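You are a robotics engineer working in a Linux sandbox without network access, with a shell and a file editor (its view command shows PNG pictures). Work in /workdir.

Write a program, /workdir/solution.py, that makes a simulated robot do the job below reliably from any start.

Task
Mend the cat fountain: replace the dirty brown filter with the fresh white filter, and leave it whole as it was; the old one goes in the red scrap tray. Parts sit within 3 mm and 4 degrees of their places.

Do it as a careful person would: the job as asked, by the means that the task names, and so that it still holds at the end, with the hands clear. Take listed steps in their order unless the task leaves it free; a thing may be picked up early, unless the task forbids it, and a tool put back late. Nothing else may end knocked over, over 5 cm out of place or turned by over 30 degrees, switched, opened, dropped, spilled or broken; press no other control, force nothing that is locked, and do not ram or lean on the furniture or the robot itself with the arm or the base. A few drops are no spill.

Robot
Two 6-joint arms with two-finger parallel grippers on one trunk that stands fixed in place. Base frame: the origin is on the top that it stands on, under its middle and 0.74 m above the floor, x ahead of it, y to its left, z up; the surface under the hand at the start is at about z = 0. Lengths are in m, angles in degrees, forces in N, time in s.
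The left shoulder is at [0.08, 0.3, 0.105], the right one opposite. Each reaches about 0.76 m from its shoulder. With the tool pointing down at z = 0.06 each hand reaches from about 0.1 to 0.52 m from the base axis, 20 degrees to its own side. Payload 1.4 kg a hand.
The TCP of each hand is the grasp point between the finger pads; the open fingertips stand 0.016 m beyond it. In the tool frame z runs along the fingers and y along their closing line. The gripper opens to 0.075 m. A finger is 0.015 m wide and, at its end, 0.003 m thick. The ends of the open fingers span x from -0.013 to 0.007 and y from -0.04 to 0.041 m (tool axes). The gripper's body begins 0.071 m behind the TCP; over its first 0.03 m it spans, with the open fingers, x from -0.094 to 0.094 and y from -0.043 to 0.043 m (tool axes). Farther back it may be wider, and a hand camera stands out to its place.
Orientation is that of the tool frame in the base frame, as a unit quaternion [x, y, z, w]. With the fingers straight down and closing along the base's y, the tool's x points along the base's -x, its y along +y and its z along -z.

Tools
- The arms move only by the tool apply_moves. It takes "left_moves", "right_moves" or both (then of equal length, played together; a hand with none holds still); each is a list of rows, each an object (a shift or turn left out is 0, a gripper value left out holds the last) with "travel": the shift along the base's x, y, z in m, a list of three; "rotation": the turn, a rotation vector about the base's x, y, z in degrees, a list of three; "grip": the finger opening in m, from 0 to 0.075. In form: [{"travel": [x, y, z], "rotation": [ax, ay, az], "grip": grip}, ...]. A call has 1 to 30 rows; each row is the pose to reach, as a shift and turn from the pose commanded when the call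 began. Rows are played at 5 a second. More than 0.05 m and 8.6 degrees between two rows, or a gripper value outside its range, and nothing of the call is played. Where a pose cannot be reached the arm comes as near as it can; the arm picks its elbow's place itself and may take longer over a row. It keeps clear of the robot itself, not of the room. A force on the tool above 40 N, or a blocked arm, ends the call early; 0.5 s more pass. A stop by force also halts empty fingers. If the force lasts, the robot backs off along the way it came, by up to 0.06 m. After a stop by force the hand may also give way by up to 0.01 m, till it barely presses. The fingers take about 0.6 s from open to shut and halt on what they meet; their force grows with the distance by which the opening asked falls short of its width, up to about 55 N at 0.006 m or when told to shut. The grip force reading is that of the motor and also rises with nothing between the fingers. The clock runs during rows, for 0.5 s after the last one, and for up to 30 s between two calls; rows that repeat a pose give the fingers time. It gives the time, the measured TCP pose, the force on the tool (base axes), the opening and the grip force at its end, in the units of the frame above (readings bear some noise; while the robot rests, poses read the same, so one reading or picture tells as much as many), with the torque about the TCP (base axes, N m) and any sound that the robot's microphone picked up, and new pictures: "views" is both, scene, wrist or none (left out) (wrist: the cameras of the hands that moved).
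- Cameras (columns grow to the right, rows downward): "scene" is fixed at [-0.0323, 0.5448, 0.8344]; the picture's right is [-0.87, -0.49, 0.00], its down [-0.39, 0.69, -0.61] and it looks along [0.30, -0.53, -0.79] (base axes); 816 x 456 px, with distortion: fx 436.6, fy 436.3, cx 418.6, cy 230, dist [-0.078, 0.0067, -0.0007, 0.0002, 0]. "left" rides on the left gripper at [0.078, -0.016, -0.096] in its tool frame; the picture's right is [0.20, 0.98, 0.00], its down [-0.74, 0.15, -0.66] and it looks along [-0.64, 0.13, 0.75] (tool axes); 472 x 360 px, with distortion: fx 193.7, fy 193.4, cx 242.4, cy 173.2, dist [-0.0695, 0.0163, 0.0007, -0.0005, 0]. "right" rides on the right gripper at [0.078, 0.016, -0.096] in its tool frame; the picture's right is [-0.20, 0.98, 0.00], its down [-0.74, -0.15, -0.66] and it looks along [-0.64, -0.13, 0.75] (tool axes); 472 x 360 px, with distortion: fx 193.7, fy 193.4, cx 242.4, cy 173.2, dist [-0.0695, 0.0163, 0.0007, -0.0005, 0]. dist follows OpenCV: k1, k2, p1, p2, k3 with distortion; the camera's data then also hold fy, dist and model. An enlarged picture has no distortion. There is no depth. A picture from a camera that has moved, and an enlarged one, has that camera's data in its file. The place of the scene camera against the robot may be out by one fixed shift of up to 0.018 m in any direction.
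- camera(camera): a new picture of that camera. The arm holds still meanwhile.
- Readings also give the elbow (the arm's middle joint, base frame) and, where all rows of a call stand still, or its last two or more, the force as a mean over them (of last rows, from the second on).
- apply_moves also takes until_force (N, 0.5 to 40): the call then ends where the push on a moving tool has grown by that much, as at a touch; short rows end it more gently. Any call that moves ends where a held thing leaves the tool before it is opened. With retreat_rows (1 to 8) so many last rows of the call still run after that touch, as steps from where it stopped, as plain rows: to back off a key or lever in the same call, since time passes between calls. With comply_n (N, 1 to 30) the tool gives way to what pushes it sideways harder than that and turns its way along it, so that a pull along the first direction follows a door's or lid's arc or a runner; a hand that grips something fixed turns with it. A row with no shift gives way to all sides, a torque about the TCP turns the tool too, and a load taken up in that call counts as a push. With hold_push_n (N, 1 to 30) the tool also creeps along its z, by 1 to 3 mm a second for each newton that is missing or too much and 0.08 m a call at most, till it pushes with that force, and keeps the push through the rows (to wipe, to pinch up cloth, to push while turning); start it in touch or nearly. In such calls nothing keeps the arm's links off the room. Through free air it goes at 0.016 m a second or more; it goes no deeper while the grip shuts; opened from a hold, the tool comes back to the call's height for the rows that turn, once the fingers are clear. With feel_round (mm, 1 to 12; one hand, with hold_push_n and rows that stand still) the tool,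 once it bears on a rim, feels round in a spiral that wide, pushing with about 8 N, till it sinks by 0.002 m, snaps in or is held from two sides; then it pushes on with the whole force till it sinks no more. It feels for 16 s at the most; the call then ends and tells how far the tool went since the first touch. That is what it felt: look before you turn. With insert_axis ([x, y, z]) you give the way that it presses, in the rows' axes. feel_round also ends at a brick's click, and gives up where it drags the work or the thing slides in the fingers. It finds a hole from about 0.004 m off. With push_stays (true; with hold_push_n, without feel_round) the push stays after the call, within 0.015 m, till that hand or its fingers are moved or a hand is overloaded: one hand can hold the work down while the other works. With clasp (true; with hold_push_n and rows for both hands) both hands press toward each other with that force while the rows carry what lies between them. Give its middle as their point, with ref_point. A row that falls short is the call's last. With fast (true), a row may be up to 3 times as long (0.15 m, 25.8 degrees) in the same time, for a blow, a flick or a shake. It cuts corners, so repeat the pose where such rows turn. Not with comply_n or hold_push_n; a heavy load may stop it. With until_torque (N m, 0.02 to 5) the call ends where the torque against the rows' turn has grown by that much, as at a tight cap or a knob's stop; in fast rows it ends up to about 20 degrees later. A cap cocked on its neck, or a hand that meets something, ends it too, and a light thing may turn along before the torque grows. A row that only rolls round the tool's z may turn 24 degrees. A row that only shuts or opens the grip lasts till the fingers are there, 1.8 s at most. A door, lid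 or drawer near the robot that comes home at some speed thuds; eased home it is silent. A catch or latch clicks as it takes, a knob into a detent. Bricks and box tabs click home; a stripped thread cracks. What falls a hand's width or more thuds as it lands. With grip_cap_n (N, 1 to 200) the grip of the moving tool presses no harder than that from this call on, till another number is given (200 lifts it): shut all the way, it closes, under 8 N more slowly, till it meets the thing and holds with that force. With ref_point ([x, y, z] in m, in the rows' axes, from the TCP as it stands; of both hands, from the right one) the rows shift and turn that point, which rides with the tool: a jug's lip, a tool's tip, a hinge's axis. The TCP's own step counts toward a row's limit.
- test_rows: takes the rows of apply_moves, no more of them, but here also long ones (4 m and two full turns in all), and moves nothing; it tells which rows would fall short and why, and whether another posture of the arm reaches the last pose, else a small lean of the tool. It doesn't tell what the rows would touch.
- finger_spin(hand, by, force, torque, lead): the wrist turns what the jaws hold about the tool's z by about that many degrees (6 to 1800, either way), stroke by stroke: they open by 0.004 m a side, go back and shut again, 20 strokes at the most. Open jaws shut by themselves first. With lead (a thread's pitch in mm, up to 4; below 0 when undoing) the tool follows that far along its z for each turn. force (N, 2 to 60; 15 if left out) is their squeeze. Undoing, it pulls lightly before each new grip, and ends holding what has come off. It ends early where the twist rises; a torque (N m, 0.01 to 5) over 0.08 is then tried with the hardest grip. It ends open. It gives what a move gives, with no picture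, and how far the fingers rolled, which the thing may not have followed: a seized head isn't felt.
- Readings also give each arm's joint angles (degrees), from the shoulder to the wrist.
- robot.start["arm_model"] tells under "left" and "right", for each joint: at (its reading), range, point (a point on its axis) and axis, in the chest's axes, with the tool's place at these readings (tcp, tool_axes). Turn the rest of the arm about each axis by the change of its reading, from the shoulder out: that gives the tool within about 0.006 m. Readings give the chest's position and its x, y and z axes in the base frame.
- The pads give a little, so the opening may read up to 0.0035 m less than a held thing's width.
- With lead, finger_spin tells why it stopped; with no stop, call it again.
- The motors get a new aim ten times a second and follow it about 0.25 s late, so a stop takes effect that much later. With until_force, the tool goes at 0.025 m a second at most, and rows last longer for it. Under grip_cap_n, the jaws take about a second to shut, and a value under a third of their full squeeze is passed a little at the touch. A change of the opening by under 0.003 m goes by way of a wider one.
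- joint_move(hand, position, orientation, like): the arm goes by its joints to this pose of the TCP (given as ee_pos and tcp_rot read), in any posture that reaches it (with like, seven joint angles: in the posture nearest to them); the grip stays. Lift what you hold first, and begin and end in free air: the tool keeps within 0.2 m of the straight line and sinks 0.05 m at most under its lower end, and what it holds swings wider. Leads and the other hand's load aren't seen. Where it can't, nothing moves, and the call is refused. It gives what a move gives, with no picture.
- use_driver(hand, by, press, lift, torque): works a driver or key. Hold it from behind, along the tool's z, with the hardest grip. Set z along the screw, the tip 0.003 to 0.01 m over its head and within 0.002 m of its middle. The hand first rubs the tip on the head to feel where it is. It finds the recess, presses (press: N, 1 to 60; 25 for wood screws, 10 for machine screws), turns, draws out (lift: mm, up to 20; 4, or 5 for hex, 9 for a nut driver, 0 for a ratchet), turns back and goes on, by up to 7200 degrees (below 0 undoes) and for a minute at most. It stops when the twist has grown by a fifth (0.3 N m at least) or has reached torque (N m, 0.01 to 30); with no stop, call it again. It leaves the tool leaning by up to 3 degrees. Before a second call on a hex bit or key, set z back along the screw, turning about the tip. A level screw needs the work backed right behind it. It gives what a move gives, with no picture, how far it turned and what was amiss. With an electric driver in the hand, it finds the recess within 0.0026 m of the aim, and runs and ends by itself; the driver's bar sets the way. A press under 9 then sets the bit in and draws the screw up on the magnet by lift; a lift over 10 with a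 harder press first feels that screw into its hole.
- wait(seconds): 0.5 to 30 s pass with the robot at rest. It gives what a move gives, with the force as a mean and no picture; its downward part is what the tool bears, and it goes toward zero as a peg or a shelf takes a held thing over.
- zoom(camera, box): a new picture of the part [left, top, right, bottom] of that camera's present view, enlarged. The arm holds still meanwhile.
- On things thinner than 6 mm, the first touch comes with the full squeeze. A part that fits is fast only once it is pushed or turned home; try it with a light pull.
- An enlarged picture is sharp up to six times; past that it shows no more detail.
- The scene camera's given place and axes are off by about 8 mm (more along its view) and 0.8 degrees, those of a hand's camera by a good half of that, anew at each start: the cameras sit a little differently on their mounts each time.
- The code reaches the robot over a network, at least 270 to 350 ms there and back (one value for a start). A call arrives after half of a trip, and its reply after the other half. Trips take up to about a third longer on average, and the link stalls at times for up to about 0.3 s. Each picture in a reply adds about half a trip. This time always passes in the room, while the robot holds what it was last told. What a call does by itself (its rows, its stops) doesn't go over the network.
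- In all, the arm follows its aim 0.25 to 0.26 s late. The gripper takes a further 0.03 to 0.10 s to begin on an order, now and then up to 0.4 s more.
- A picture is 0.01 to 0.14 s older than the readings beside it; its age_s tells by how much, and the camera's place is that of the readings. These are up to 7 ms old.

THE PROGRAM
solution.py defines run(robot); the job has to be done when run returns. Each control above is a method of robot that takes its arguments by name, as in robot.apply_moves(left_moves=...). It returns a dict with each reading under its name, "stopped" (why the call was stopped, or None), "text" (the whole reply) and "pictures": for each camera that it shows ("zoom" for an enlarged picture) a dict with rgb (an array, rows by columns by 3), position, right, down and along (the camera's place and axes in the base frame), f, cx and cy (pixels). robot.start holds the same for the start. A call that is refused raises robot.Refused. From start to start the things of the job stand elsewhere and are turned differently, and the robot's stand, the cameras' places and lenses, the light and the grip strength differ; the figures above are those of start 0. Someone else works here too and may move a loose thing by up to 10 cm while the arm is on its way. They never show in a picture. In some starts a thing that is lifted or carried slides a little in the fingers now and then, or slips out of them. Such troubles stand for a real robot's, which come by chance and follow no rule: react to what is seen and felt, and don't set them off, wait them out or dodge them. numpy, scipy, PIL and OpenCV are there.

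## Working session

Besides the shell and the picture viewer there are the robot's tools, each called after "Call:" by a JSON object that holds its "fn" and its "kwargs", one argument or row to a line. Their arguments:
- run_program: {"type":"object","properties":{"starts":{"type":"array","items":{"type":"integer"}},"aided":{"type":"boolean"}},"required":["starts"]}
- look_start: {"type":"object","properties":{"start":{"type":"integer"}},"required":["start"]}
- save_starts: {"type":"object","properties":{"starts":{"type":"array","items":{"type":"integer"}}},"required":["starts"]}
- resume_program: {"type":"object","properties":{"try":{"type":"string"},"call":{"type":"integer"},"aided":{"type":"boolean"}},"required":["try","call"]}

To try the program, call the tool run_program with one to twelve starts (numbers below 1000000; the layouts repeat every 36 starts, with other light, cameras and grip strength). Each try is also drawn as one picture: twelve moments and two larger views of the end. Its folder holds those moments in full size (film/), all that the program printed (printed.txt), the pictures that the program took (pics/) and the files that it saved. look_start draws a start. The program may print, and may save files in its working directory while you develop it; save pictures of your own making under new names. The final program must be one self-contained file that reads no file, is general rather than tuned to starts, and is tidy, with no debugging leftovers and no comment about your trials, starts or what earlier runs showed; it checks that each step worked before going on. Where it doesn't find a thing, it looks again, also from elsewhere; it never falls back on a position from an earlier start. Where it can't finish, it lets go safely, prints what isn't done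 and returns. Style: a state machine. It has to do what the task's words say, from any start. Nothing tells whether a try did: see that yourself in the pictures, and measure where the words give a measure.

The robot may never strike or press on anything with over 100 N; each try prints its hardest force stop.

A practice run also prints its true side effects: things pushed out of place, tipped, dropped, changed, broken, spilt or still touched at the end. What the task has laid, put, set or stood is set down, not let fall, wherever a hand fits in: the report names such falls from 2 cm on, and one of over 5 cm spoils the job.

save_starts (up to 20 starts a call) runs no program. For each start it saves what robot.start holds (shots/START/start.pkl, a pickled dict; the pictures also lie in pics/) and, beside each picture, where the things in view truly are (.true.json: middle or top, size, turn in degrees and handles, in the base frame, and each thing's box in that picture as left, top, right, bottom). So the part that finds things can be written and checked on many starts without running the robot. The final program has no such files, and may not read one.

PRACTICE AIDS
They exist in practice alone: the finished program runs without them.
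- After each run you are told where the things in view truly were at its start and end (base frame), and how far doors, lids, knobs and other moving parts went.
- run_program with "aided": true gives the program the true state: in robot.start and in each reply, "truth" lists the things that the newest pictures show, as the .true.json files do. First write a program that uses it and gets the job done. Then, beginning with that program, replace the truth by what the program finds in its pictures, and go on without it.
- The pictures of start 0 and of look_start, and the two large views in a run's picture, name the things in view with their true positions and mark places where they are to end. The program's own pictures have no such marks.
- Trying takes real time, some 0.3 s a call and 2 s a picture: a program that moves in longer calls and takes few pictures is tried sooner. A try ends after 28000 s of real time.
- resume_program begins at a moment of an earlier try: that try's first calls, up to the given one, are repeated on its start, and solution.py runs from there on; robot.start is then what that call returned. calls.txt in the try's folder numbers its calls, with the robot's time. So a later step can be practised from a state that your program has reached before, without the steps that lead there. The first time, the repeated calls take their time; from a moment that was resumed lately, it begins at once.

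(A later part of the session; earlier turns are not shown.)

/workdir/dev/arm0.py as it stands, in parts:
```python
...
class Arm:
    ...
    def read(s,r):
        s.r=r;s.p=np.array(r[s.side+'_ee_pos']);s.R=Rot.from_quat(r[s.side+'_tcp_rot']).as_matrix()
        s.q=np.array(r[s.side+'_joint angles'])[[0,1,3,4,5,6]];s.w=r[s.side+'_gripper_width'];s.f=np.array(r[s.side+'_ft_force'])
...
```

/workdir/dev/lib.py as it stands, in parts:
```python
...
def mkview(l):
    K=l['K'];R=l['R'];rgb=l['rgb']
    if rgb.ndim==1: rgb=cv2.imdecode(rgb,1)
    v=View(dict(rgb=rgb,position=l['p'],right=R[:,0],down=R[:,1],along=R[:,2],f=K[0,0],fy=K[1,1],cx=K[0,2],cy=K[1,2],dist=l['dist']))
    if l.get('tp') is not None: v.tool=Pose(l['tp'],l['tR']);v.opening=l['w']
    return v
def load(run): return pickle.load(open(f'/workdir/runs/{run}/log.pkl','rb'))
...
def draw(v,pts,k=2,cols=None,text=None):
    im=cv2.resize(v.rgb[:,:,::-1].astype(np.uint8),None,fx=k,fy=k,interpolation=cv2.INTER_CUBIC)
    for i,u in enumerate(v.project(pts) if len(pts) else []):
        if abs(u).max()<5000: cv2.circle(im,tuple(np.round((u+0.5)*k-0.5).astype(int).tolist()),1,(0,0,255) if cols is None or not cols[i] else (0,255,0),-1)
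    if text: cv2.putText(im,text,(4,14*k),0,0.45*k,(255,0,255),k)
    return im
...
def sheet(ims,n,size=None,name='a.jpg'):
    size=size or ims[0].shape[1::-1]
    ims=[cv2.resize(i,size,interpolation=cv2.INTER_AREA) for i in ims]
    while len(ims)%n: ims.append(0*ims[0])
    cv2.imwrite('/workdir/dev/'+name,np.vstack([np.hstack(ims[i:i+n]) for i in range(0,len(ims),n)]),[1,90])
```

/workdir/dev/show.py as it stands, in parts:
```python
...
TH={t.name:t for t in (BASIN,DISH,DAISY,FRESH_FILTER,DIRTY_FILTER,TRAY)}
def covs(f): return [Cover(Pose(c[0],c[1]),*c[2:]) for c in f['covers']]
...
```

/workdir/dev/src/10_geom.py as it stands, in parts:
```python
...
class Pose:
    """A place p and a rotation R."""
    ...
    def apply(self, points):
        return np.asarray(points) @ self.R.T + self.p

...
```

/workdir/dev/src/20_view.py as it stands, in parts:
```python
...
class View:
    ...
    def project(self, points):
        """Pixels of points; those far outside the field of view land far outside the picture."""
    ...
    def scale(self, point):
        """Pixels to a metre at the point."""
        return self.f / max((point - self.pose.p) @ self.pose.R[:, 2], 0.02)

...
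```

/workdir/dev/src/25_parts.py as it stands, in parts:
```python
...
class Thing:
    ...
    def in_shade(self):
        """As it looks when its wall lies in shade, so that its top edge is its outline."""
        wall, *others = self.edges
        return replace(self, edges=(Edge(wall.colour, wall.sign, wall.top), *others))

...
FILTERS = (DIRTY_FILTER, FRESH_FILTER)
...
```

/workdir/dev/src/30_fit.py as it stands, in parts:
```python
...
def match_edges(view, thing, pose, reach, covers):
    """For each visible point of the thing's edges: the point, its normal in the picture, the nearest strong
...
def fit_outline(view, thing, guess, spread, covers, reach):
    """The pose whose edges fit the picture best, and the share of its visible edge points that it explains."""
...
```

```bash
cd /workdir/dev && cat src/60_plan.py src/70_job.py
```

```text
# ---------------------------------------------------------------- planning

CARRY_HEIGHT = 0.14     # a carried part's foot passes over the pipe at this height


def gripping(arm, part, pose, lean, spin):
    """The tool's pose that holds the part by its hub, tilted as the part is."""
    pinch = pose.apply(part.grip * UP)
    R = pose.R @ rot_z(-pose.yaw) @ arm.stance(pinch, lean, spin).R
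    return Pose(pinch - R @ PINCH, R)


def clears_fountain(tool, fountain):
    housing = tool.apply(HOUSING) - fountain
    return not ((np.hypot(*housing[:, :2].T) < BASIN.radius + 0.015) & (housing[:, 2] < BASIN.body[1] + 0.012)).any()


def plan_grip(arm, part, pose, goal, fountain, turn_free):
    """The easiest way for the arm to take the part from its pose to the goal, or None: the part's pose in the
    tool's axes, and the goal, turned as it suits (by the part's period, or any way if turn_free)."""
    @lru_cache(maxsize=None)
    def ends(lean, spin, at_goal):
        end = goal if at_goal else pose
        low = gripping(arm, part, end, lean, spin)
        high = gripping(arm, part, end.level(CARRY_HEIGHT), lean, spin)
        return [high, low, high] if clears_fountain(low, fountain) and arm.joints(high)[1] and arm.joints(low)[1] else []

    swing = arm.azimuth(goal.p) - arm.azimuth(pose.p)
    first, step = (swing, 10.0) if turn_free else (wrap(goal.yaw - pose.yaw), part.period)
    options = []
    for lean, spin, periods in product((15, 11, 19, 7, 23, 27, 31), range(-60, 61, 10), range(-9, 10)):
        turn = first + periods * step
        goal_spin = round(wrap(spin + turn - swing))
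        if abs(goal_spin) <= 60:
            unlike_before = periods != 0 and part is not FRESH_FILTER and not turn_free
            cost = abs(lean - 15) + 0.15 * abs(spin) + 0.25 * abs(goal_spin) + 20 * unlike_before
            options.append((cost, lean, spin, goal_spin, turn))
    checks = 0
    for _, lean, spin, goal_spin, turn in sorted(options):
        if ends(lean, spin, False) and ends(lean, goal_spin, True):
            if arm.permits(ends(lean, spin, False) + ends(lean, goal_spin, True)):
                return gripping(arm, part, pose, lean, spin).inverse() @ pose, Pose(goal.p, rot_z(pose.yaw + turn))
            checks += 1
            if checks > 60:
                break
    return None


def watch_pose(arm, fountain, other, postures):
    """Where the arm's camera best sees the basin and a part over it from the side, past its own fingers,
    while it stays clear of the other arm in the given postures."""
    sights, outward, options = BASIN.bounds(Pose(fountain), 0.0), np.sign(arm.base[1]), []
    grid = product((0.17, 0.2, 0.23, 0.27), range(-40, 101, 20), range(15, 60, 4), range(-45, 91, 15))
    for distance, turn, lean, roll in grid:
        point = fountain - distance * heading(arm.azimuth(fountain) - outward * turn) + 0.26 * UP
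        pose = arm.stance(arm.within(point, 0.15, 0.42), lean).turned(outward * roll)
        arm.lens.pose = pose @ arm.mount
        pixels = arm.lens.project(sights) / arm.lens.size
        astray = np.abs(pixels - np.clip(pixels, 0.02, [0.98, 0.42])).max()
        options.append((400 * astray + 100 * distance + 0.3 * abs(turn - 5) + abs(lean - 35) + 0.2 * abs(roll), pose))
    for _, pose in sorted(options, key=lambda option: option[0])[:1000]:
        if arm.joints(pose)[1] and arm.clearance(pose, other, postures) > 0.035:
            return pose
    raise Trouble(f"the {arm.side} hand finds no room to watch the basin")


def parking_spot(arm, part, room, fountain):
    """The best place on bare table for the part, or None. The dish gets the first choice."""
    from_base, from_fountain = TABLE - arm.base, TABLE - fountain
    radius, distance = np.linalg.norm(from_base, axis=-1), np.linalg.norm(from_fountain, axis=-1)
    past_fountain = np.abs(np.cross(unit(from_base), fountain - arm.base)[..., 2]) < 0.17
    usable = (radius > 0.235) & (radius < 0.43) & (distance > 0.24) & (from_base[..., 0] > 0) & ~past_fountain
    cost = 0.3 * distance + np.abs(radius - 0.29) + 2 * np.maximum(from_fountain[..., 0] - 0.03, 0)
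    for each in (DISH, DAISY):
        spare = room - each.radius
        merit = np.where(usable & (spare > 0.025), 4 * np.minimum(spare, 0.06) - cost, -np.inf)
        spot = TABLE[np.unravel_index(merit.argmax(), merit.shape)] if merit.max() > -np.inf else None
        if each is part:
            return spot
        if spot is not None:
            room = np.minimum(room, np.linalg.norm(TABLE - spot, axis=-1) - each.radius - 0.025)


# ---------------------------------------------------------------- the job

State = Enum("State", "WAKE CALIBRATE SURVEY PLAN APPROACH GRASP LIFT CARRY AIM SET_DOWN THREAD SEAT PRESS "
                      "RELEASE CHECK INSPECT FIND GIVE_UP DONE")
ASIDE, IN_TRAY, ON_PIPE = "aside", "into the tray", "onto the pipe"
STEPS = ((DAISY, ASIDE), (DISH, ASIDE), (DIRTY_FILTER, IN_TRAY),
         (FRESH_FILTER, ON_PIPE), (DISH, ON_PIPE), (DAISY, ON_PIPE))
MOST_TROUBLES = 7       # for one step


class Job:
    """The state machine. Each state is the method of the same name, which returns the next state."""

    def __init__(self, robot):
        self.robot = robot
        self.arms = [Arm(robot, side) for side in SIDES]
        self.calibrated = False
        self.poses = {}                                     # where each thing was last seen
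        self.stack = [BASIN, DIRTY_FILTER, DISH, DAISY]     # what the fountain consists of at present
        self.yaws = {}                                      # how the parts sat in the fountain
        self.rests = {}                                     # for each part, a place on the table or the tray
        self.todo = list(STEPS)
        self.troubles = Counter()
        self.arm, self.holding = self.arms[0], False
        self.in_hand = self.goal = None                     # the part's pose in the tool's axes, and where it is to go

    def run(self):
        state = State.WAKE
        while state is not State.DONE:
            try:
                state = getattr(self, state.name.lower())()
            except (Trouble, self.robot.Refused) as trouble:
                print(f"{state.name}: {trouble}")
                state = self.after_trouble()

    def after_trouble(self):
        self.troubles[len(self.todo)] += 1
        if self.troubles[len(self.todo)] > MOST_TROUBLES:
            return State.GIVE_UP
        if not self.calibrated:
            return State.WAKE
        if FRESH_FILTER not in self.poses or TRAY not in self.poses:
            return State.SURVEY
        if not self.todo:
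            return State.INSPECT
        return State.LIFT if self.holding else State.FIND

    @property
    def part(self):
        return self.todo[0][0]

    @property
    def destination(self):
        return self.todo[0][1]

    @property
    def base(self):
        """The thing by which the part's goal is found."""
        return TRAY if self.destination == IN_TRAY else DISH if self.part is DAISY else BASIN

    @property
    def eye(self):
        """The arm that looks at that thing. A filter or the dish hides the basin from the hand that holds it."""
        return self.other(self.arm) if self.base is BASIN else self.arm

    @property
    def fountain(self):
        return self.poses[BASIN].p

    @property
    def held_pose(self):
        return self.arm.pose @ self.in_hand

    def other(self, arm):
        return self.arms[arm is self.arms[0]]

    def tool_for(self, pose):
        return pose @ self.in_hand.inverse()

    def covers(self):
        return self.part.covers(self.held_pose) if self.holding else []

    # ---- seeing

    def note(self, thing, pose):
        """Remembers a thing's pose; the parts of the fountain go with each other."""
        if thing in self.stack and abs(pose.p[2] - thing.seat) < 0.01 or not self.calibrated:
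            for each in self.stack:
                self.poses[each] = Pose(pose.p, self.poses.get(each, pose).R).level(each.seat)
        self.poses[thing] = pose.level(0.0) if thing is BASIN else pose
        return pose

    def sight(self, arm, thing, guess=None, rough=False):
        """The pose of a thing that stands about where it is thought to, or None."""
        guess = guess or self.poses[thing]
        view = arm.look(thing.bounds(guess, 0.03 if rough else 0.012))
        pose = measure(view, thing, guess, rough, self.covers())
        if not pose and not rough:
            pose = measure(view, thing, guess, True, self.covers())
        if pose and -0.04 < pose.p[2] < 0.15 and pose.tilt < 40:
            return self.note(thing, pose)
        return None

    def spot(self, arm, thing):
        """The pose of a thing that is anywhere in the camera's present view, or None."""
        last = self.poses.get(thing)
        pose = last and self.sight(arm, thing)
        if pose:
            return pose
        view = arm.look()
        if thing in self.stack or not thing.grip:
            heights = {thing.seat}
        else:
            heights = {0.0, thing.seat, DISH.seat + 0.01} if last else {0.0}
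        places = [(score, point) for z in heights for score, point in search(view, thing, z, self.covers())
                  if min(each.radius(point) for each in self.arms) < 0.55
                  and (z == 0 or not last or norm((point - self.fountain)[:2]) < 0.15)]
        places.sort(key=lambda place: -place[0] - 0.3 * bool(last and norm((place[1] - last.p)[:2]) < 0.13))
        for _, point in places[:4]:
            pose = self.sight(arm, thing, Pose(point, last.level(0.0).R if last else None), rough=True)
            if pose:
                return pose
        return None

    def seek(self, thing):
        """Looks for a thing with the free hands, from near where it was and then all over the table.
        Returns the arm that sees it."""
        arms = [arm for arm in self.arms if not (self.holding and arm is self.arm)]
        stances = [(arm, arm.lookout(direction)) for direction in LOOKOUTS for arm in arms]
        if thing in self.poses:
            last = at_height(self.poses[thing].p, 0.2)
            stances[:0] = [(arm, arm.easy_stance(arm.within(last, 0.17, np.clip(arm.radius(last) - 0.07, 0.17, 0.42))))
                           for arm in sorted(arms, key=lambda arm: arm.radius(last))]
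        for arm, stance in stances:
            if stance is None:
                continue
            if not self.holding:
                self.other(arm).go_home()
            arm.travel(stance)
            if self.spot(arm, thing):
                return arm
        raise Trouble(f"the {thing.name} is nowhere to be seen")

    def check_hold(self):
        """Makes sure that the part is still in the fingers, and measures how it sits there."""
        part, guess = self.part, self.held_pose
        if self.arm.opening < part.width - 0.008:
            self.holding = False
            raise Trouble(f"the {part.name} slipped out of the fingers")
        view = self.arm.look(part.bounds(guess, 0.012))
        pose = measure(view, part, guess) or measure(view, part, guess, rough=True)
        if pose:
            self.in_hand = self.arm.pose.inverse() @ pose
        self.poses[part] = self.held_pose

    # ---- states: getting ready

    def wake(self):
        """Finds where each camera sits against its fingertips, and raises the hands."""
        self.calibration = Calibration(self.arms)
        for arm in self.arms:
            views = [arm.look(arm.pose.apply(FINGERS))]
            arm.travel(arm.easy_stance(at_height(arm.pose.p, 0.2)) or arm.lookout(0), 0.0, grip=OPEN)
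            for direction in (-30, 0, 30, 60, -60):
                arm.travel(arm.lookout(direction))
                views.append(arm.look(arm.pose.apply(FINGERS)))
                tips = finger_tips(views, arm.pose, arm.opening) if len(views) > 2 else None
                if tips is not None:
                    break
            arm.go_home()
            if tips is None:
                raise Trouble(f"the {arm.side} camera doesn't show the fingertips")
            self.calibration.add_tips(arm, tips)
        return State.CALIBRATE

    def calibrate(self):
        """Finds the fountain, and corrects both arms' readings by looking at its dish from several sides."""
        self.seek(DISH)
        for arm in sorted(self.arms, key=lambda arm: arm.radius(self.fountain)):
            self.other(arm).go_home()
            for offset in ([-0.1, 0.06, 0.22], [0.0, 0.0, 0.195], [-0.06, -0.06, 0.19], None):
                if offset:
                    point = self.fountain + rot_z(arm.azimuth(self.fountain)) @ offset
                    stance = arm.easy_stance(arm.within(point, 0.15, 0.46 + offset[0] / 2))
                else:
                    stance = watch_pose(arm, self.fountain, self.other(arm), [self.other(arm).q])
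                if stance is None:
                    continue
                arm.travel(stance)
                dish = self.sight(arm, DISH, rough=True) or self.spot(arm, DISH)
                if not dish:
                    raise Trouble("the dish is out of sight")
                dish, agreed = self.calibration.add_dish(arm, dish)
                if not agreed:
                    raise Trouble("the views of the dish don't agree")
                self.note(DISH, dish)
            arm.go_home()
        self.calibrated = True
        return State.SURVEY

    def survey(self):
        """Makes sure of the fresh filter and the tray before the fountain is opened."""
        self.seek(FRESH_FILTER)
        self.seek(TRAY)
        return State.PLAN

    # ---- states: moving one part

    def plan(self):
        """Chooses the arm, the grip and the goal for the next step."""
        part, pose = self.part, self.poses[self.part]
        goal = {ON_PIPE: Pose(at_height(self.fountain, part.seat), rot_z(self.yaws.get(part, 0.0))),
                IN_TRAY: self.poses[TRAY].level(TRAY_FLOOR), ASIDE: pose}[self.destination]
        for arm in sorted(self.arms, key=lambda arm: max(arm.radius(pose.p), arm.radius(goal.p))):
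            if arm.radius(pose.p) > 0.53:
                continue
            self.other(arm).go_home()
            if self.destination == ASIDE:
                spot = self.free_spot(arm, part)
                if spot is None:
                    continue
                goal = Pose(spot)
            if self.choose_grip(arm, goal):
                self.rests[part] = self.goal if self.destination != ON_PIPE else self.rests.get(part, pose)
                return State.APPROACH
        raise Trouble(f"neither arm can take the {part.name} {self.destination}")

    def choose_grip(self, arm, goal):
        plan = plan_grip(arm, self.part, self.poses[self.part], goal, self.fountain, self.destination != ON_PIPE)
        if plan:
            self.arm, (self.in_hand, self.goal) = arm, plan
        return bool(plan)

    def free_spot(self, arm, part):
        """A place on the table where the arm can lay the part, or None."""
        views = []
        for directions in ((0, 30, 60), (-30, -60)):
            for direction in directions:
                arm.travel(arm.lookout(direction))
                views.append(arm.look())
            spot = parking_spot(arm, part, free_room(views), self.fountain)
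            if spot is not None:
                return spot
        return None

    def approach(self):
        """Brings the open hand over the part, and looks whether it is still there."""
        arm, part, planned = self.arm, self.part, self.poses[self.part]
        tool = self.tool_for(planned)
        above = self.tool_for(planned.level(planned.p[2] + 0.08))
        above.p[2] = max(min(above.p[2], TRAVEL_HEIGHT - 0.025), tool.p[2] + 0.04)
        arm.travel(above, grip=part.width + 0.028)
        pose = self.spot(arm, part)
        if not pose:
            raise Trouble(f"the {part.name} isn't where it was")
        return State.GRASP if norm(pose.p - planned.p) < 0.02 and self.choose_grip(arm, self.goal) else State.PLAN

    def grasp(self):
        """Goes down round the hub, centres on it by sight, and grips."""
        arm, part = self.arm, self.part
        for lift in (0.025, 0.0, 0.0, 0.0):
            planned = self.poses[part]
            tool = self.tool_for(planned @ Pose(lift * UP))
            if lift == 0 and norm(arm.pose.p - tool.p) < 0.001:
                break
            if arm.pose.p[2] - tool.p[2] > 0.004 and arm.lower(tool):
                raise Trouble(f"the hand met something over the {part.name}")
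            arm.settle(tool)
            pose = self.sight(arm, part)
            if not pose or norm(pose.p - planned.p) > 0.008:
                raise Trouble(f"the {part.name} has moved")
        if part in self.stack:
            self.yaws.setdefault(FRESH_FILTER if part is DIRTY_FILTER else part, self.poses[part].yaw)
        arm.grip(0.0)
        if abs(arm.opening - part.width) > 0.005:
            raise Trouble(f"the fingers missed the {part.name}")
        self.in_hand, self.holding = arm.pose.inverse() @ self.poses[part], True
        self.stack = [each for each in self.stack if each is not part]
        return State.LIFT

    def lift(self):
        """Draws the part straight up till it is clear of everything."""
        if self.arm.opening > self.part.width - 0.008:
            pose = self.held_pose
            self.arm.move(self.tool_for(Pose(at_height(pose.p, CARRY_HEIGHT), pose.R)), step=0.008)
        self.check_hold()
        return State.CARRY

    def carry_to(self, point, height=CARRY_HEIGHT):
        """Carries the part level, turned as it is to end."""
        clear = self.tool_for(self.goal.level(CARRY_HEIGHT)).p[2]
        self.arm.travel(self.tool_for(Pose(at_height(point, height), self.goal.R)), clear)

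    def carry(self):
        """Takes the part over its goal; short of the tray, so that the camera sees past the part."""
        arm, point = self.arm, self.goal.p
        self.other(arm).go_home()
        if self.destination == IN_TRAY:
            point = arm.within(point, 0.0, max(arm.radius(point) - 0.06, 0.18))
        self.carry_to(point)
        self.check_hold()
        return State.SET_DOWN if self.destination == ASIDE else State.AIM

    def aim(self):
        """Looks again at what is to take the part, and brings the part right over it."""
        arm, eye, base, planned = self.arm, self.eye, self.base, self.goal
        if eye is not arm:
            eye.travel(watch_pose(eye, self.fountain, arm, [arm.q, arm.joints(self.tool_for(planned), arm.q)[0]]))
        in_sight = self.spot(eye, base)
        if not in_sight:
            self.other(arm).go_home()
            self.carry_to(arm.lookout(0).p)
            self.seek(base)
        self.goal = Pose(at_height(self.poses[base].p, planned.p[2]), planned.R)
        if not in_sight or norm(self.goal.p - planned.p) > 0.03:
            raise Trouble(f"the {base.name} isn't where it was")
        self.carry_to(self.goal.p)
        self.check_hold()
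        return State.THREAD if self.destination == ON_PIPE else State.SET_DOWN

    def set_down(self):
        """Lowers the part till the table or the tray bears it. In the tray it is shifted to the middle."""
        arm = self.arm
        arm.move(self.tool_for(self.goal.shifted(0.05 * UP)), step=0.015)
        self.check_hold()
        arm.settle(self.tool_for(self.goal.shifted(0.045 * UP)), 0.002)
        arm.lower(self.tool_for(self.goal.shifted(0.012 * UP)))
        for shifts_left in (2, 1, 0):
            if not arm.lower(self.tool_for(self.goal.shifted(-0.04 * UP)), 0.006):
                raise Trouble(f"nothing bears the {self.part.name}")
            arm.relax()
            self.check_hold()
            rest = self.held_pose
            if self.destination == ASIDE or not shifts_left or not self.sight(arm, TRAY):
                break
            self.goal = Pose(at_height(self.poses[TRAY].p, self.goal.p[2]), self.goal.R)
            if norm((rest.p - self.goal.p)[:2]) < 0.002:
                break
            arm.move(self.tool_for(rest.shifted(0.01 * UP)), step=0.005, free=False)
            arm.settle(self.tool_for(self.goal.level(rest.p[2] + 0.008)))
        if rest.p[2] > self.goal.p[2] + 0.022:
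            raise Trouble(f"something is in the way of the {self.part.name}")
        return State.RELEASE

    def on_pipe_axis(self):
        """The held part's pose in axes that stand at the pipe's foot, from one picture of both."""
        arm, part, eye, base = self.arm, self.part, self.eye, self.base
        if arm.opening < part.width - 0.008:
            self.check_hold()
        guess = self.held_pose
        view = eye.look(np.vstack([part.bounds(guess, 0.008), base.bounds(self.poses[base], -0.02 * (base is DISH))]))
        pose = measure(view, part, guess)
        under = measure(view, base, self.poses[base], covers=part.covers(pose or guess))
        if not pose or not under:
            raise Trouble(f"the {part.name} and the {base.name} aren't both in sight")
        self.note(base, under)
        return (under @ Pose(-base.seat * UP, rot_z(-under.yaw))).inverse() @ pose

    def tool_to(self, seen, point):
        """The tool's pose that takes the part from where it is seen to a point in the same axes, upright."""
        held = self.held_pose
        upright = rot_z(wrap(self.goal.yaw - held.yaw)) @ rot_z(seen.yaw) @ seen.R.T @ held.R
        return self.tool_for(Pose(held.p + point - seen.p, upright))

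    def thread(self):
        """Centres the bore just over the pipe, and tries whether it goes on."""
        arm, part, tool_to = self.arm, self.part, self.tool_to
        mouth = BASIN.height - part.bore
        seen = self.on_pipe_axis()
        for aim in [np.zeros(3), np.zeros(3), *ring(0.0015, 0.0, np.radians([0, 120, 240, 60, 180, 300]))]:
            for _ in range(6):
                centred = norm((seen.p - aim)[:2]) < 0.002
                if norm((seen.p - aim)[:2]) < 0.0007 and seen.p[2] < mouth + 0.005 and seen.tilt < 1.2:
                    break
                arm.move(tool_to(seen, aim + (mouth + (0.003 if centred else 0.006)) * UP), step=0.005)
                seen = self.on_pipe_axis()
            arm.heard = ""
            arm.lower(tool_to(seen, aim + (mouth - 0.009) * UP))
            seen = self.on_pipe_axis()
            if seen.p[2] < mouth - 0.0035 and norm(seen.p[:2]) < 0.003:
                return State.SEAT
            arm.move(tool_to(seen, at_height(seen.p, mouth + 0.006)), step=0.005, free=False)
            self.check_hold()
            seen = self.on_pipe_axis()
        raise Trouble(f"the {part.name} doesn't go onto the pipe")

    def seat(self):
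        """Slides the part down the pipe. The dish has some play on it, so it is centred just over its seat."""
        arm, part = self.arm, self.part
        seen = self.on_pipe_axis()
        if part is DISH:
            arm.lower(self.tool_to(seen, (part.seat + 0.005) * UP))
            for corrections_left in (3, 2, 1, 0):
                seen = self.on_pipe_axis()
                if norm(seen.p[:2]) < 0.0007 or not corrections_left:
                    break
                arm.move(self.tool_to(seen, (part.seat + 0.005) * UP), step=0.005, free=False)
        arm.lower(self.tool_to(seen, at_height(seen.p, part.seat - 0.004)))
        return State.PRESS if part is DAISY else State.RELEASE

    def press(self):
        """Pushes the daisy home till it snaps in."""
        arm = self.arm
        for depth in (0.008, 0.014, 0.02, 0.028):
            if "snap" not in arm.heard:
                arm.move(arm.pose.shifted(-depth * UP), step=0.004, free=False)
        if "snap" not in arm.heard:
            raise Trouble("the daisy doesn't snap in")
        return State.RELEASE

    def release(self):
        """Lets the part go where it rests, and rises."""
        arm, part = self.arm, self.part
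        arm.relax()
        self.poses[part] = self.held_pose
        self.let_go()
        self.other(arm).go_home()
        return State.CHECK

    def let_go(self):
        self.arm.grip(self.part.width + 0.02)
        self.holding = False
        self.arm.move(self.arm.pose.shifted(0.035 * UP), step=0.01)

    def seated(self, part, pose):
        return abs(pose.p[2] - part.seat) < 0.004 and pose.tilt < 4

    def in_tray(self):
        """Whether the dirty filter lies flat in the tray, as one hand sees both."""
        pose = self.spot(self.seek(TRAY), DIRTY_FILTER)
        offset = pose and self.poses[TRAY].inverse() @ pose
        return bool(offset and (np.abs(offset.p) < [0.032, 0.024, 0.022]).all() and offset.tilt < 6)

    def check(self):
        """Looks whether the part lies as it should."""
        arm, part = self.arm, self.part
        pose = self.spot(arm, part)
        if not pose:
            raise Trouble(f"the {part.name} isn't where it was let go")
        if self.destination == ON_PIPE:
            good = self.seated(part, pose)
        elif self.destination == IN_TRAY:
            good = self.in_tray()
        else:
            good = pose.p[2] < 0.025 and pose.tilt < 9
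        if not good:
            raise Trouble(f"the {part.name} doesn't lie as it should")
        if self.destination == ON_PIPE:
            self.stack.append(part)
            self.note(part, pose)
        self.todo.pop(0)
        return State.PLAN if self.todo else State.INSPECT

    def find(self):
        """Takes the empty hand away, and looks for the part wherever it is."""
        self.let_go()
        self.seek(self.part)
        return State.PLAN

    # ---- states: ending

    def inspect(self):
        """Looks over the finished work, and takes the hands clear."""
        if not self.in_tray():
            self.todo.append((DIRTY_FILTER, IN_TRAY))
            raise Trouble("the dirty filter is out of the tray")
        for arm in self.arms:
            arm.go_home()
        print("The fountain is whole, with the fresh filter in it; the dirty one lies in the tray.")
        return State.DONE

    def give_up(self):
        """Lays down what is held, takes the hands clear, and tells what is left."""
        print("Not done: " + ("; ".join(f"{part.name} {where}" for part, where in self.todo) or "the last look"))
        with suppress(Trouble, self.robot.Refused):
            self.other(self.arm).go_home()
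        if self.holding:
            self.goal = self.rests[self.part]
            with suppress(Trouble, self.robot.Refused):
                self.lift()
                self.carry_to(self.goal.p)
            with suppress(Trouble, self.robot.Refused):
                self.arm.lower(self.tool_for(self.held_pose.level(-0.03)))
            with suppress(Trouble, self.robot.Refused):
                self.arm.relax()
                self.let_go()
        with suppress(Trouble, self.robot.Refused):
            self.arm.go_home()
        return State.DONE


def run(robot):
    Job(robot).run()
```

```bash
cd /workdir && cat dev/logger.py dev/mk.sh dev/ed.py dev/show.py dev/t11.py dev/lib.py; ls; ls runs | tail -30
```

```text
# ================================================================ development only
import pickle, traceback
np.set_printoptions(suppress=True, linewidth=200, precision=1)
LOG = []; OUT = open('log.txt', 'w'); CTX = dict(state='', truth={}, calls=0, time=0)
def say(*a): print(*a, file=OUT, flush=True)
def ps(p): return 'None' if not p else '%s tilt %.1f yaw %.1f' % (p.p * 1e3, p.tilt, p.yaw)
TN = {'basin': 'fountain basin', 'dish': 'blue fountain dish', 'daisy': 'daisy spout', 'fresh filter': 'fresh white filter', 'dirty filter': 'dirty brown filter', 'tray': 'red scrap tray'}
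def tr(name):
    t = CTX['truth'].get(TN[name])
    return '' if not t else '  [true %s z %s tilt %s yaw %s]' % ([round(1e3 * c) for c in t['centre'][:2]], round(1e3 * t['foot_top_z'][0]), t['tilt'], t['yaw'])
class Spy:
    def __init__(self, robot): self.r = robot; self.start = robot.start; self.Refused = robot.Refused
    def __getattr__(self, name):
        def call(**k):
            r = getattr(self.r, name)(**k); CTX['calls'] += 1; CTX['time'] = r.get('time_s', CTX['time'])
            if 'truth' in r and name in ('camera', 'zoom'): CTX['truth'] = {t['name']: t for t in r['truth'] if 'centre' in t}
            odd = [l for l in r['text'].split('\n') if not l.startswith(('left_', 'right_', 'chest', 'time', 'head pan', 'left joints allow', 'right joints allow'))]
            if name == 'apply_moves' and (r.get('stopped') or odd): say('   !!', name, r.get('stopped'), '|', ' / '.join(odd)[:400], '|', r.get('heard'))
            if name == 'apply_moves' and CTX['state'] == 'press': say('   force', [r[k[:-5] + 'ft_force'] for k in k], [r[k[:-5] + 'ee_pos'] for k in k])
            if name == 'test_rows' and 'every row' not in r['text']: say('   test:', r['text'][:200])
            return r
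        return call
_look = Arm.look
def look(self, points=None):
    v = _look(self, points); v.n = len(LOG); t = self.pose
    LOG.append(dict(tag='%d %s' % (v.n, CTX['state']), side=self.side, rgb=cv2.imencode('.png', v.rgb.astype(np.uint8))[1].ravel(), K=v.K, dist=v.dist, p=v.pose.p, R=v.pose.R, tp=t.p, tR=t.R, w=self.opening, truth=CTX['truth'], fits=[], zoom=points is not None))
    return v
Arm.look = look
_measure = measure
def measure(view, thing, guess, rough=False, covers=()):
    p = _measure(view, thing, guess, rough, covers)
    LOG[view.n]['fits'].append(dict(name=thing.name, guess=(guess.p, guess.R), rough=rough, covers=[(c.pose.p, c.pose.R, c.radius, c.low, c.high) for c in covers], pose=p and (p.p, p.R)))
    say('   #%d %s %s%s: %s%s%s' % (view.n, LOG[view.n]['side'][0], thing.name, '~' * rough, ps(p), ' d=%s' % ((p.p - guess.p) * 1e3) if p else ' guess %s' % (guess.p * 1e3), tr(thing.name)))
    return p
def _wrap(cls, name, show):
    f = getattr(cls, name)
    def g(self, *a, **k):
        r = f(self, *a, **k); say(show(self, a, r)); return r
    setattr(cls, name, g)
def _state(name):
    f = getattr(Job, name)
    def g(self):
        CTX['state'] = name
        say('%s %s  call %d t=%.0f' % (name.upper(), self.todo and (self.part.name, self.destination), CTX['calls'], CTX['time']))
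        try: return f(self)
        except Exception as e: say('  TROUBLE', repr(e)); raise
    setattr(Job, name, g)
for s in State:
    if s is not State.DONE: _state(s.name.lower())
_wrap(Calibration, 'add_dish', lambda s, a, r: '   cal %s %s worst %.1f' % (a[0].side, a[0].errors, np.abs(s.misses(np.concatenate([x.errors for x in s.arms]))).max()))
_wrap(Calibration, 'add_tips', lambda s, a, r: '   tips %s %s' % (a[0].side, a[0].errors[6:9]))
_wrap(Job, 'on_pipe_axis', lambda s, a, r: '  => %s' % ps(r))
_lower = Arm.lower; _move = Arm.move; LAG = []
def move(self, *a, **k):
    _move(self, *a, **k); LAG.append(round(1e3 * (self.pose.p[2] - a[-1].p[2]), 1))
def lower(self, goal, *a):
    LAG.clear(); r = _lower(self, goal, *a); say('   lower r=%.2f: %s off %s lags %s' % (self.radius(goal.p), r, (self.pose.p - goal.p) * 1e3, list(map(float, LAG)))); return r
Arm.move, Arm.lower = move, lower
_watch = watch_pose
def watch_pose(arm, fountain, other, postures):
    r = _watch(arm, fountain, other, postures); say('   watch', arm.side, (r.p - fountain) * 100, 'gap %.3f' % arm.clearance(r, other, postures)); return r
_wrap(Arm, 'grip', lambda s, a, r: '   grip %.4f -> %.4f' % (a[0], s.opening))
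_plan = plan_grip
def plan_grip(arm, part, pose, goal, *a):
    r = _plan(arm, part, pose, goal, *a)
    say('   plan', arm.side, r and ('lean %.0f' % (180 - r[0].tilt), ps(r[1]), 'r %.2f %.2f' % (arm.radius(pose.p), arm.radius(goal.p))))
    return r
def run(robot):
    try: Job(Spy(robot)).run()
    except Exception: say(traceback.format_exc()); raise
    finally: say('END call %d t=%.0f pictures %d' % (CTX['calls'], CTX['time'], len(LOG))); pickle.dump(LOG, open('log.pkl', 'wb'))
#!/bin/bash
cd /workdir; if [ "$1" = final ]; then cat dev/src/*.py > solution.py; else cat dev/src/*.py dev/logger.py > solution.py; fi
python3 -m py_compile solution.py && wc -l solution.py; python3 -m pyflakes solution.py 2>/dev/null
def sub(f,*pairs):
    p='/workdir/dev/'+(f if '/' in f or f=='logger.py' else 'src/'+f);s=open(p).read()
    for a,b in zip(pairs[::2],pairs[1::2]):
        assert s.count(a)==1,(s.count(a),a)
        s=s.replace(a,b)
    open(p,'w').write(s)
exec(open('/workdir/dev/lib.py').read())
TH={t.name:t for t in (BASIN,DISH,DAISY,FRESH_FILTER,DIRTY_FILTER,TRAY)}
def covs(f): return [Cover(Pose(c[0],c[1]),*c[2:]) for c in f['covers']]
def pic(l):
    v=mkview(l);P=[];G=[]
    for f in l['fits']:
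        if f['pose'] is not None:
            p=Pose(*f['pose']);m,n,px,g=match_edges(v,TH[f['name']],p,0.001,covs(f));P+=list(p.apply(m));G+=list(g)
    return draw(v,np.array(P),2,G,l['tag']+' '+l['side'][0]+' '+' '.join(f['name'][:5]+('' if f['pose'] is not None else '-') for f in l['fits']))
if __name__=='__main__':
    L=load(sys.argv[1]);idx=[]
    for a in sys.argv[2].split(','):
        a=[int(x) for x in a.split('-')];idx+=list(range(a[0],min(a[-1]+1,len(L))))
    n=2 if len(idx)<=4 else 3 if len(idx)<=6 else 4 if len(idx)<=12 else 5
    sheet([pic(L[i]) for i in idx],n,(1600//n,1600//n*360//472))
__name__='x';exec(open('/workdir/dev/show.py').read())
def picd(l):
    v=mkview(l);im=draw(v,[],2,text=l['tag'])
    for f in l['fits']:
        if f['pose'] is None: continue
        p=Pose(*f['pose']);m,n,px,good=match_edges(v,TH[f['name']],p,0.002,covs(f));d=((v.project(p.apply(m))-px)*n).sum(1)/v.scale(p.p)
        for u,gd,e in zip(v.project(p.apply(m)),good,d): cv2.circle(im,tuple(np.round(u*2+.5).astype(int).tolist()),4,(0,0,255) if not gd else (0,255,0) if abs(e)<max(5e-4,.8/v.scale(p.p)) else (255,0,255),-1)
    return im
if len(sys.argv)>1:
    ims=[]
    for a in sys.argv[1:]:
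        run,idx=a.split(':');L=load(run);ims+=[picd(L[int(i)]) for i in idx.split(',')]
    n=2 if len(ims)<=4 else 3 if len(ims)<=9 else 4
    sheet(ims,n,(1600//n,1600//n*360//472))
import glob,pickle,os,time,json,sys
for _f in sorted(glob.glob('/workdir/dev/src/*.py')): exec(compile(open(_f).read(),_f,'exec'))
np.set_printoptions(suppress=True,linewidth=170,precision=1)
def mkview(l):
    K=l['K'];R=l['R'];rgb=l['rgb']
    if rgb.ndim==1: rgb=cv2.imdecode(rgb,1)
    v=View(dict(rgb=rgb,position=l['p'],right=R[:,0],down=R[:,1],along=R[:,2],f=K[0,0],fy=K[1,1],cx=K[0,2],cy=K[1,2],dist=l['dist']))
    if l.get('tp') is not None: v.tool=Pose(l['tp'],l['tR']);v.opening=l['w']
    return v
def load(run): return pickle.load(open(f'/workdir/runs/{run}/log.pkl','rb'))
def byTag(L,t): return mkview([l for l in L if l['tag']==t][-1])
def draw(v,pts,k=2,cols=None,text=None):
    im=cv2.resize(v.rgb[:,:,::-1].astype(np.uint8),None,fx=k,fy=k,interpolation=cv2.INTER_CUBIC)
    for i,u in enumerate(v.project(pts) if len(pts) else []):
        if abs(u).max()<5000: cv2.circle(im,tuple(np.round((u+0.5)*k-0.5).astype(int).tolist()),1,(0,0,255) if cols is None or not cols[i] else (0,255,0),-1)
    if text: cv2.putText(im,text,(4,14*k),0,0.45*k,(255,0,255),k)
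    return im
def drawfit(v,thing,pose,covers=(),k=2,text=None):
    if pose is None: return draw(v,[],k,text=(text or '')+' NONE')
    m,n,px,g=match_edges(v,thing,pose,0.001,covers)
    return draw(v,pose.apply(m),k,g,text)
def sheet(ims,n,size=None,name='a.jpg'):
    size=size or ims[0].shape[1::-1]
    ims=[cv2.resize(i,size,interpolation=cv2.INTER_AREA) for i in ims]
    while len(ims)%n: ims.append(0*ims[0])
    cv2.imwrite('/workdir/dev/'+name,np.vstack([np.hstack(ims[i:i+n]) for i in range(0,len(ims),n)]),[1,90])
__pycache__
dev
pics
runs
shots
solution.py
start0
007_start1
007_start11
007_start3
008_start1
009_start1
010_start1
011_start1
011_start31
011_start4
011_start8
012_start12
012_start22
012_start26
012_start31
012_start32
012_start4
012_start6
012_start8
013_start12
013_start31
013_start32
013_start41
013_start44
013_start49
013_start56
013_start61
013_start64
013_start65
013_start69
013_start71
```

```bash
cd /workdir && cat runs/013_start56/log.txt | cut -c1-220 | tail -90
```

```text
   grip 0.0505 -> 0.0508
   #84 r fresh filter: [321.5 -78.5  55.8] tilt 0.4 yaw 70.0 d=[-0.5  0.1  0.5]  [true [318, -77] z 56 tilt 0 yaw 9.0]
PLAN ('fresh filter', 'onto the pipe')  call 251 t=413
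   plan right ('lean 15', '[321.  -80.5  56. ] tilt 0.0 yaw 71.1', 'r 0.34 0.34')
APPROACH ('fresh filter', 'onto the pipe')  call 252 t=413
   #85 r fresh filter: None guess [321.5 -78.5  55.8]  [true [318, -77] z 56 tilt 0 yaw 9.0]
   #85 r fresh filter~: None guess [321.5 -78.5  55.8]  [true [318, -77] z 56 tilt 0 yaw 9.0]
   #87 r fresh filter~: None guess [320. -76.  56.]  [true [318, -77] z 56 tilt 0 yaw 9.0]
   #88 r fresh filter~: None guess [324. -96.  90.]  [true [318, -77] z 56 tilt 0 yaw 9.0]
  TROUBLE Trouble("the fresh filter isn't where it was")
FIND ('fresh filter', 'onto the pipe')  call 257 t=416
   grip 0.0505 -> 0.0506
   #89 r fresh filter: [322.6 -79.8  56. ] tilt 0.4 yaw 70.0 d=[ 1.1 -1.3  0.2]  [true [318, -77] z 56 tilt 0 yaw 9.0]
PLAN ('fresh filter', 'onto the pipe')  call 261 t=426
   plan right ('lean 15', '[321.  -80.5  56. ] tilt 0.0 yaw 71.1', 'r 0.34 0.34')
APPROACH ('fresh filter', 'onto the pipe')  call 262 t=426
   #90 r fresh filter: None guess [322.6 -79.8  56. ]  [true [318, -77] z 56 tilt 0 yaw 9.0]
   #90 r fresh filter~: None guess [322.6 -79.8  56. ]  [true [318, -77] z 56 tilt 0 yaw 9.0]
   #92 r fresh filter~: None guess [320. -76.  56.]  [true [318, -77] z 56 tilt 0 yaw 9.0]
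   #93 r fresh filter~: None guess [ 292. -104.   90.]  [true [318, -77] z 56 tilt 0 yaw 9.0]
  TROUBLE Trouble("the fresh filter isn't where it was")
FIND ('fresh filter', 'onto the pipe')  call 267 t=430
   grip 0.0505 -> 0.0506
   #94 r fresh filter: [321.8 -78.7  55.9] tilt 0.4 yaw 70.0 d=[-0.7  1.1 -0.1]  [true [318, -77] z 56 tilt 0 yaw 9.0]
PLAN ('fresh filter', 'onto the pipe')  call 271 t=439
   plan right ('lean 15', '[321.  -80.5  56. ] tilt 0.0 yaw 71.1', 'r 0.34 0.34')
APPROACH ('fresh filter', 'onto the pipe')  call 272 t=439
   #95 r fresh filter: None guess [321.8 -78.7  55.9]  [true [318, -77] z 56 tilt 0 yaw 9.0]
   #95 r fresh filter~: [321.  -77.3  56.1] tilt 0.9 yaw 70.0 d=[-0.8  1.4  0.2]  [true [318, -77] z 56 tilt 0 yaw 9.0]
   plan right ('lean 15', '[321.  -80.5  56. ] tilt 0.0 yaw 71.1', 'r 0.34 0.34')
GRASP ('fresh filter', 'onto the pipe')  call 275 t=443
   lower r=0.34: False off [ 1.9  1.1 -1.4] lags [-1.0, -1.6, -1.4, -1.6, -1.4]
   #96 r fresh filter: None guess [321.  -77.3  56.1]  [true [318, -77] z 56 tilt 0 yaw 9.0]
   #96 r fresh filter~: [320.7 -78.5  56.1] tilt 0.9 yaw 70.0 d=[-0.3 -1.2 -0.1]  [true [318, -77] z 56 tilt 0 yaw 9.0]
   lower r=0.34: False off [ 1.3 -0.3  2.1] lags [1.4, 1.7, 2.1]
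   #97 r fresh filter: None guess [320.7 -78.5  56.1]  [true [318, -77] z 56 tilt 0 yaw 9.0]
   #97 r fresh filter~: [320.3 -75.9  54.6] tilt 2.6 yaw 72.0 d=[-0.4  2.6 -1.4]  [true [318, -77] z 56 tilt 0 yaw 9.0]
   #98 r fresh filter: None guess [320.3 -75.9  54.6]  [true [318, -77] z 56 tilt 0 yaw 10.0]
   #98 r fresh filter~: None guess [320.3 -75.9  54.6]  [true [318, -77] z 56 tilt 0 yaw 10.0]
  TROUBLE Trouble('the fresh filter has moved')
FIND ('fresh filter', 'onto the pipe')  call 294 t=469
   grip 0.0505 -> 0.0509
   #99 r fresh filter: [321.9 -77.9  55.2] tilt 0.8 yaw 70.0 d=[ 1.6 -2.1  0.6]  [true [318, -77] z 56 tilt 0 yaw 10.0]
PLAN ('fresh filter', 'onto the pipe')  call 298 t=477
   plan right ('lean 15', '[321.  -80.5  56. ] tilt 0.0 yaw 71.1', 'r 0.34 0.34')
APPROACH ('fresh filter', 'onto the pipe')  call 299 t=477
   #100 r fresh filter: [322.5 -78.6  55.9] tilt 1.2 yaw 70.0 d=[ 0.6 -0.7  0.6]  [true [318, -77] z 56 tilt 0 yaw 10.0]
   plan right ('lean 15', '[321.  -80.5  56. ] tilt 0.0 yaw 71.1', 'r 0.34 0.34')
GRASP ('fresh filter', 'onto the pipe')  call 302 t=480
   lower r=0.34: False off [-0.6  0.6 -1.3] lags [-1.6, -2.0, -1.1, -1.1, -1.3]
   #101 r fresh filter: None guess [322.5 -78.6  55.9]  [true [318, -77] z 56 tilt 0 yaw 10.0]
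   #101 r fresh filter~: None guess [322.5 -78.6  55.9]  [true [318, -77] z 56 tilt 0 yaw 10.0]
  TROUBLE Trouble('the fresh filter has moved')
FIND ('fresh filter', 'onto the pipe')  call 312 t=495
   grip 0.0505 -> 0.0506
   #102 r fresh filter: [321.9 -77.9  55.2] tilt 0.8 yaw 70.0 d=[-0.6  0.7 -0.7]  [true [318, -77] z 56 tilt 0 yaw 10.0]
PLAN ('fresh filter', 'onto the pipe')  call 316 t=503
   plan right ('lean 15', '[321.  -80.5  56. ] tilt 0.0 yaw 71.1', 'r 0.34 0.34')
APPROACH ('fresh filter', 'onto the pipe')  call 317 t=503
   #103 r fresh filter: None guess [321.9 -77.9  55.2]  [true [318, -77] z 56 tilt 0 yaw 10.0]
   #103 r fresh filter~: None guess [321.9 -77.9  55.2]  [true [318, -77] z 56 tilt 0 yaw 10.0]
   #105 r fresh filter~: None guess [320. -76.  56.]  [true [318, -77] z 56 tilt 0 yaw 10.0]
   #106 r fresh filter~: None guess [324. -96.  90.]  [true [318, -77] z 56 tilt 0 yaw 10.0]
  TROUBLE Trouble("the fresh filter isn't where it was")
FIND ('fresh filter', 'onto the pipe')  call 322 t=506
   grip 0.0505 -> 0.0508
   #107 r fresh filter: None guess [321.9 -77.9  55.2]  [true [318, -77] z 56 tilt 0 yaw 10.0]
   #107 r fresh filter~: None guess [321.9 -77.9  55.2]  [true [318, -77] z 56 tilt 0 yaw 10.0]
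   #109 r fresh filter~: [322.1 -78.3  55.3] tilt 0.7 yaw 70.0 d=[-5.9 -6.3 -0.7]  [true [318, -77] z 56 tilt 0 yaw 10.0]
PLAN ('fresh filter', 'onto the pipe')  call 328 t=516
   plan right ('lean 15', '[321.  -80.5  56. ] tilt 0.0 yaw 71.1', 'r 0.34 0.34')
APPROACH ('fresh filter', 'onto the pipe')  call 329 t=516
   #110 r fresh filter: None guess [322.1 -78.3  55.3]  [true [318, -77] z 56 tilt 0 yaw 10.0]
   #110 r fresh filter~: None guess [322.1 -78.3  55.3]  [true [318, -77] z 56 tilt 0 yaw 10.0]
   #112 r fresh filter~: None guess [320. -76.  56.]  [true [318, -77] z 56 tilt 0 yaw 10.0]
   #113 r fresh filter~: [294.3 -95.2 117.8] tilt 0.1 yaw 78.0 d=[-25.7   4.8  27.8]  [true [318, -77] z 56 tilt 0 yaw 10.0]
PLAN ('fresh filter', 'onto the pipe')  call 334 t=521
   plan right ('lean 15', '[321.  -80.5  56. ] tilt 0.0 yaw 71.1', 'r 0.31 0.34')
APPROACH ('fresh filter', 'onto the pipe')  call 335 t=521
   #114 r fresh filter: [ 286.9 -100.4  124.5] tilt 0.1 yaw 58.0 d=[-7.4 -5.2  6.6]  [true [318, -77] z 56 tilt 0 yaw 10.0]
   plan right ('lean 15', '[321.  -80.5  56. ] tilt 0.0 yaw 71.1', 'r 0.30 0.34')
GRASP ('fresh filter', 'onto the pipe')  call 338 t=526
   lower r=0.30: False off [ 0.3 -1.2 -1.3] lags [-0.2, -1.3]
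   #115 r fresh filter: [281.9 -98.4 122.2] tilt 0.1 yaw 81.0 d=[-4.9  2.  -2.3]  [true [318, -77] z 56 tilt 0 yaw 10.0]
   lower r=0.30: False off [-0.2 -1.2 -1.2] lags [-0.4, 0.4, -1.2]
   #116 r fresh filter: None guess [281.9 -98.4 122.2]  [true [318, -77] z 56 tilt 0 yaw 10.0]
   #116 r fresh filter~: [ 287.3 -107.1  114.1] tilt 0.2 yaw 110.0 d=[ 5.3 -8.7 -8.1]  [true [318, -77] z 56 tilt 0 yaw 10.0]
  TROUBLE Trouble('the fresh filter has moved')
GIVE_UP ('fresh filter', 'onto the pipe')  call 352 t=546
END call 353 t=551 pictures 117
```

```bash
cd /workdir/dev && grep -n "#7[0-9]\|#8[0-3]" ../runs/013_start56/log.txt | cut -c1-200; cat > t14.py <<'EOF'
# draws the edges at the *guess* refined, for failed fits
__name__='x';exec(open('/workdir/dev/show.py').read())
def picf(l,k=0):
    v=mkview(l);im=draw(v,[],2,text=l['tag'])
    f=l['fits'][k];th=TH[f['name']];g=Pose(*f['guess'])
    spread=np.array([0.01,0.01,0.005,.04,.04,1e-4])
    best=max((fit_outline(v,look,g,spread,covs(f),0.007)+(look,) for look in ([th,th.in_shade()] if th in FILTERS else [th])),key=lambda a:a[1])
    p,share,look=best
    m,n,px,good=match_edges(v,look,p,0.002,covs(f));d=((v.project(p.apply(m))-px)*n).sum(1)/v.scale(p.p)
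    for u,gd,e in zip(v.project(p.apply(m)),good,d): cv2.circle(im,tuple(np.round(u*2+.5).astype(int).tolist()),3,(0,0,255) if not gd else (0,255,0) if abs(e)<max(5e-4,.8/v.scale(p.p)) else (255,0,255),-1)
    cv2.putText(im,'%.2f'%share,(4,60),0,0.9,(255,0,255),2)
    return im
ims=[]
for a in sys.argv[1:]:
    run,idx=a.split(':');L=load(run);ims+=[picf(L[int(i)]) for i in idx.split(',')]
n=2 if len(ims)<=4 else 3 if len(ims)<=9 else 4
sheet(ims,n,(1600//n,1600//n*360//472))
EOF
python3 t14.py 013_start56:75,85,96,113
```

```text
134:   #70 l fresh filter: [323.4 -79.5 128.7] tilt 0.4 yaw 68.2 d=[ 1.  -1.7 -2. ]  [true [321, -76] z 129 tilt 0 yaw 9.0]
135:   #70 l basin: [320.8 -80.7  -0.4] tilt 0.1 yaw -9.9 d=[ 0.  -0.  -0.4]  [true [318, -77] z 0 tilt 0 yaw -107.0]
137:   #71 l fresh filter: [320.5 -81.3 128.5] tilt 0.4 yaw 68.2 d=[ 1.2 -2.5 -1.9]  [true [318, -78] z 128 tilt 0 yaw 9.0]
138:   #71 l basin: [320.9 -80.6  -0.3] tilt 0.1 yaw -9.9 d=[ 0.1  0.1 -0.3]  [true [318, -77] z 0 tilt 0 yaw -107.0]
140:   #72 l fresh filter: [320.4 -80.3 127.4] tilt 0.3 yaw 69.0 d=[ 1.2 -2.5 -1.7]  [true [318, -77] z 127 tilt 0 yaw 9.0]
141:   #72 l basin: [320.8 -80.6  -0.3] tilt 0.1 yaw -9.9 d=[-0.   0.  -0.3]  [true [318, -77] z 0 tilt 0 yaw -107.0]
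144:   #73 l fresh filter: [320.3 -79.6 115.5] tilt 0.1 yaw 69.0 d=[ 0.3 -1.  -1.9]  [true [318, -77] z 115 tilt 0 yaw 10.0]
145:   #73 l basin: [320.9 -80.5  -0.2] tilt 0.1 yaw -9.9 d=[ 0.1  0.  -0.2]  [true [318, -77] z 0 tilt 0 yaw -107.0]
148:   #74 l fresh filter: [320.5 -79.6 115.4] tilt 0.1 yaw 69.0 d=[ 0.5 -1.  -1.9]  [true [318, -77] z 115 tilt 0 yaw 10.0]
149:   #74 l basin: [321.  -80.5  -0.2] tilt 0.1 yaw -9.9 d=[ 0.1  0.  -0.2]  [true [318, -77] z 0 tilt 0 yaw -107.0]
155:   #75 r fresh filter: None guess [320.6 -78.6  57.1]  [true [318, -77] z 56 tilt 0 yaw 9.0]
156:   #75 r fresh filter~: None guess [320.6 -78.6  57.1]  [true [318, -77] z 56 tilt 0 yaw 9.0]
157:   #77 r fresh filter~: None guess [324. -76.  56.]  [true [318, -77] z 56 tilt 0 yaw 9.0]
158:   #78 r fresh filter~: None guess [ 284. -104.   90.]  [true [318, -77] z 56 tilt 0 yaw 9.0]
162:   #79 r fresh filter: [322.  -78.6  55.4] tilt 0.7 yaw 69.0 d=[ 1.4  0.  -1.7]  [true [318, -77] z 56 tilt 0 yaw 9.0]
166:   #80 r fresh filter: None guess [322.  -78.6  55.4]  [true [318, -77] z 56 tilt 0 yaw 9.0]
167:   #80 r fresh filter~: None guess [322.  -78.6  55.4]  [true [318, -77] z 56 tilt 0 yaw 9.0]
168:   #82 r fresh filter~: None guess [320. -76.  56.]  [true [318, -77] z 56 tilt 0 yaw 9.0]
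169:   #83 r fresh filter~: None guess [288. -96.  90.]  [true [318, -77] z 56 tilt 0 yaw 9.0]
```

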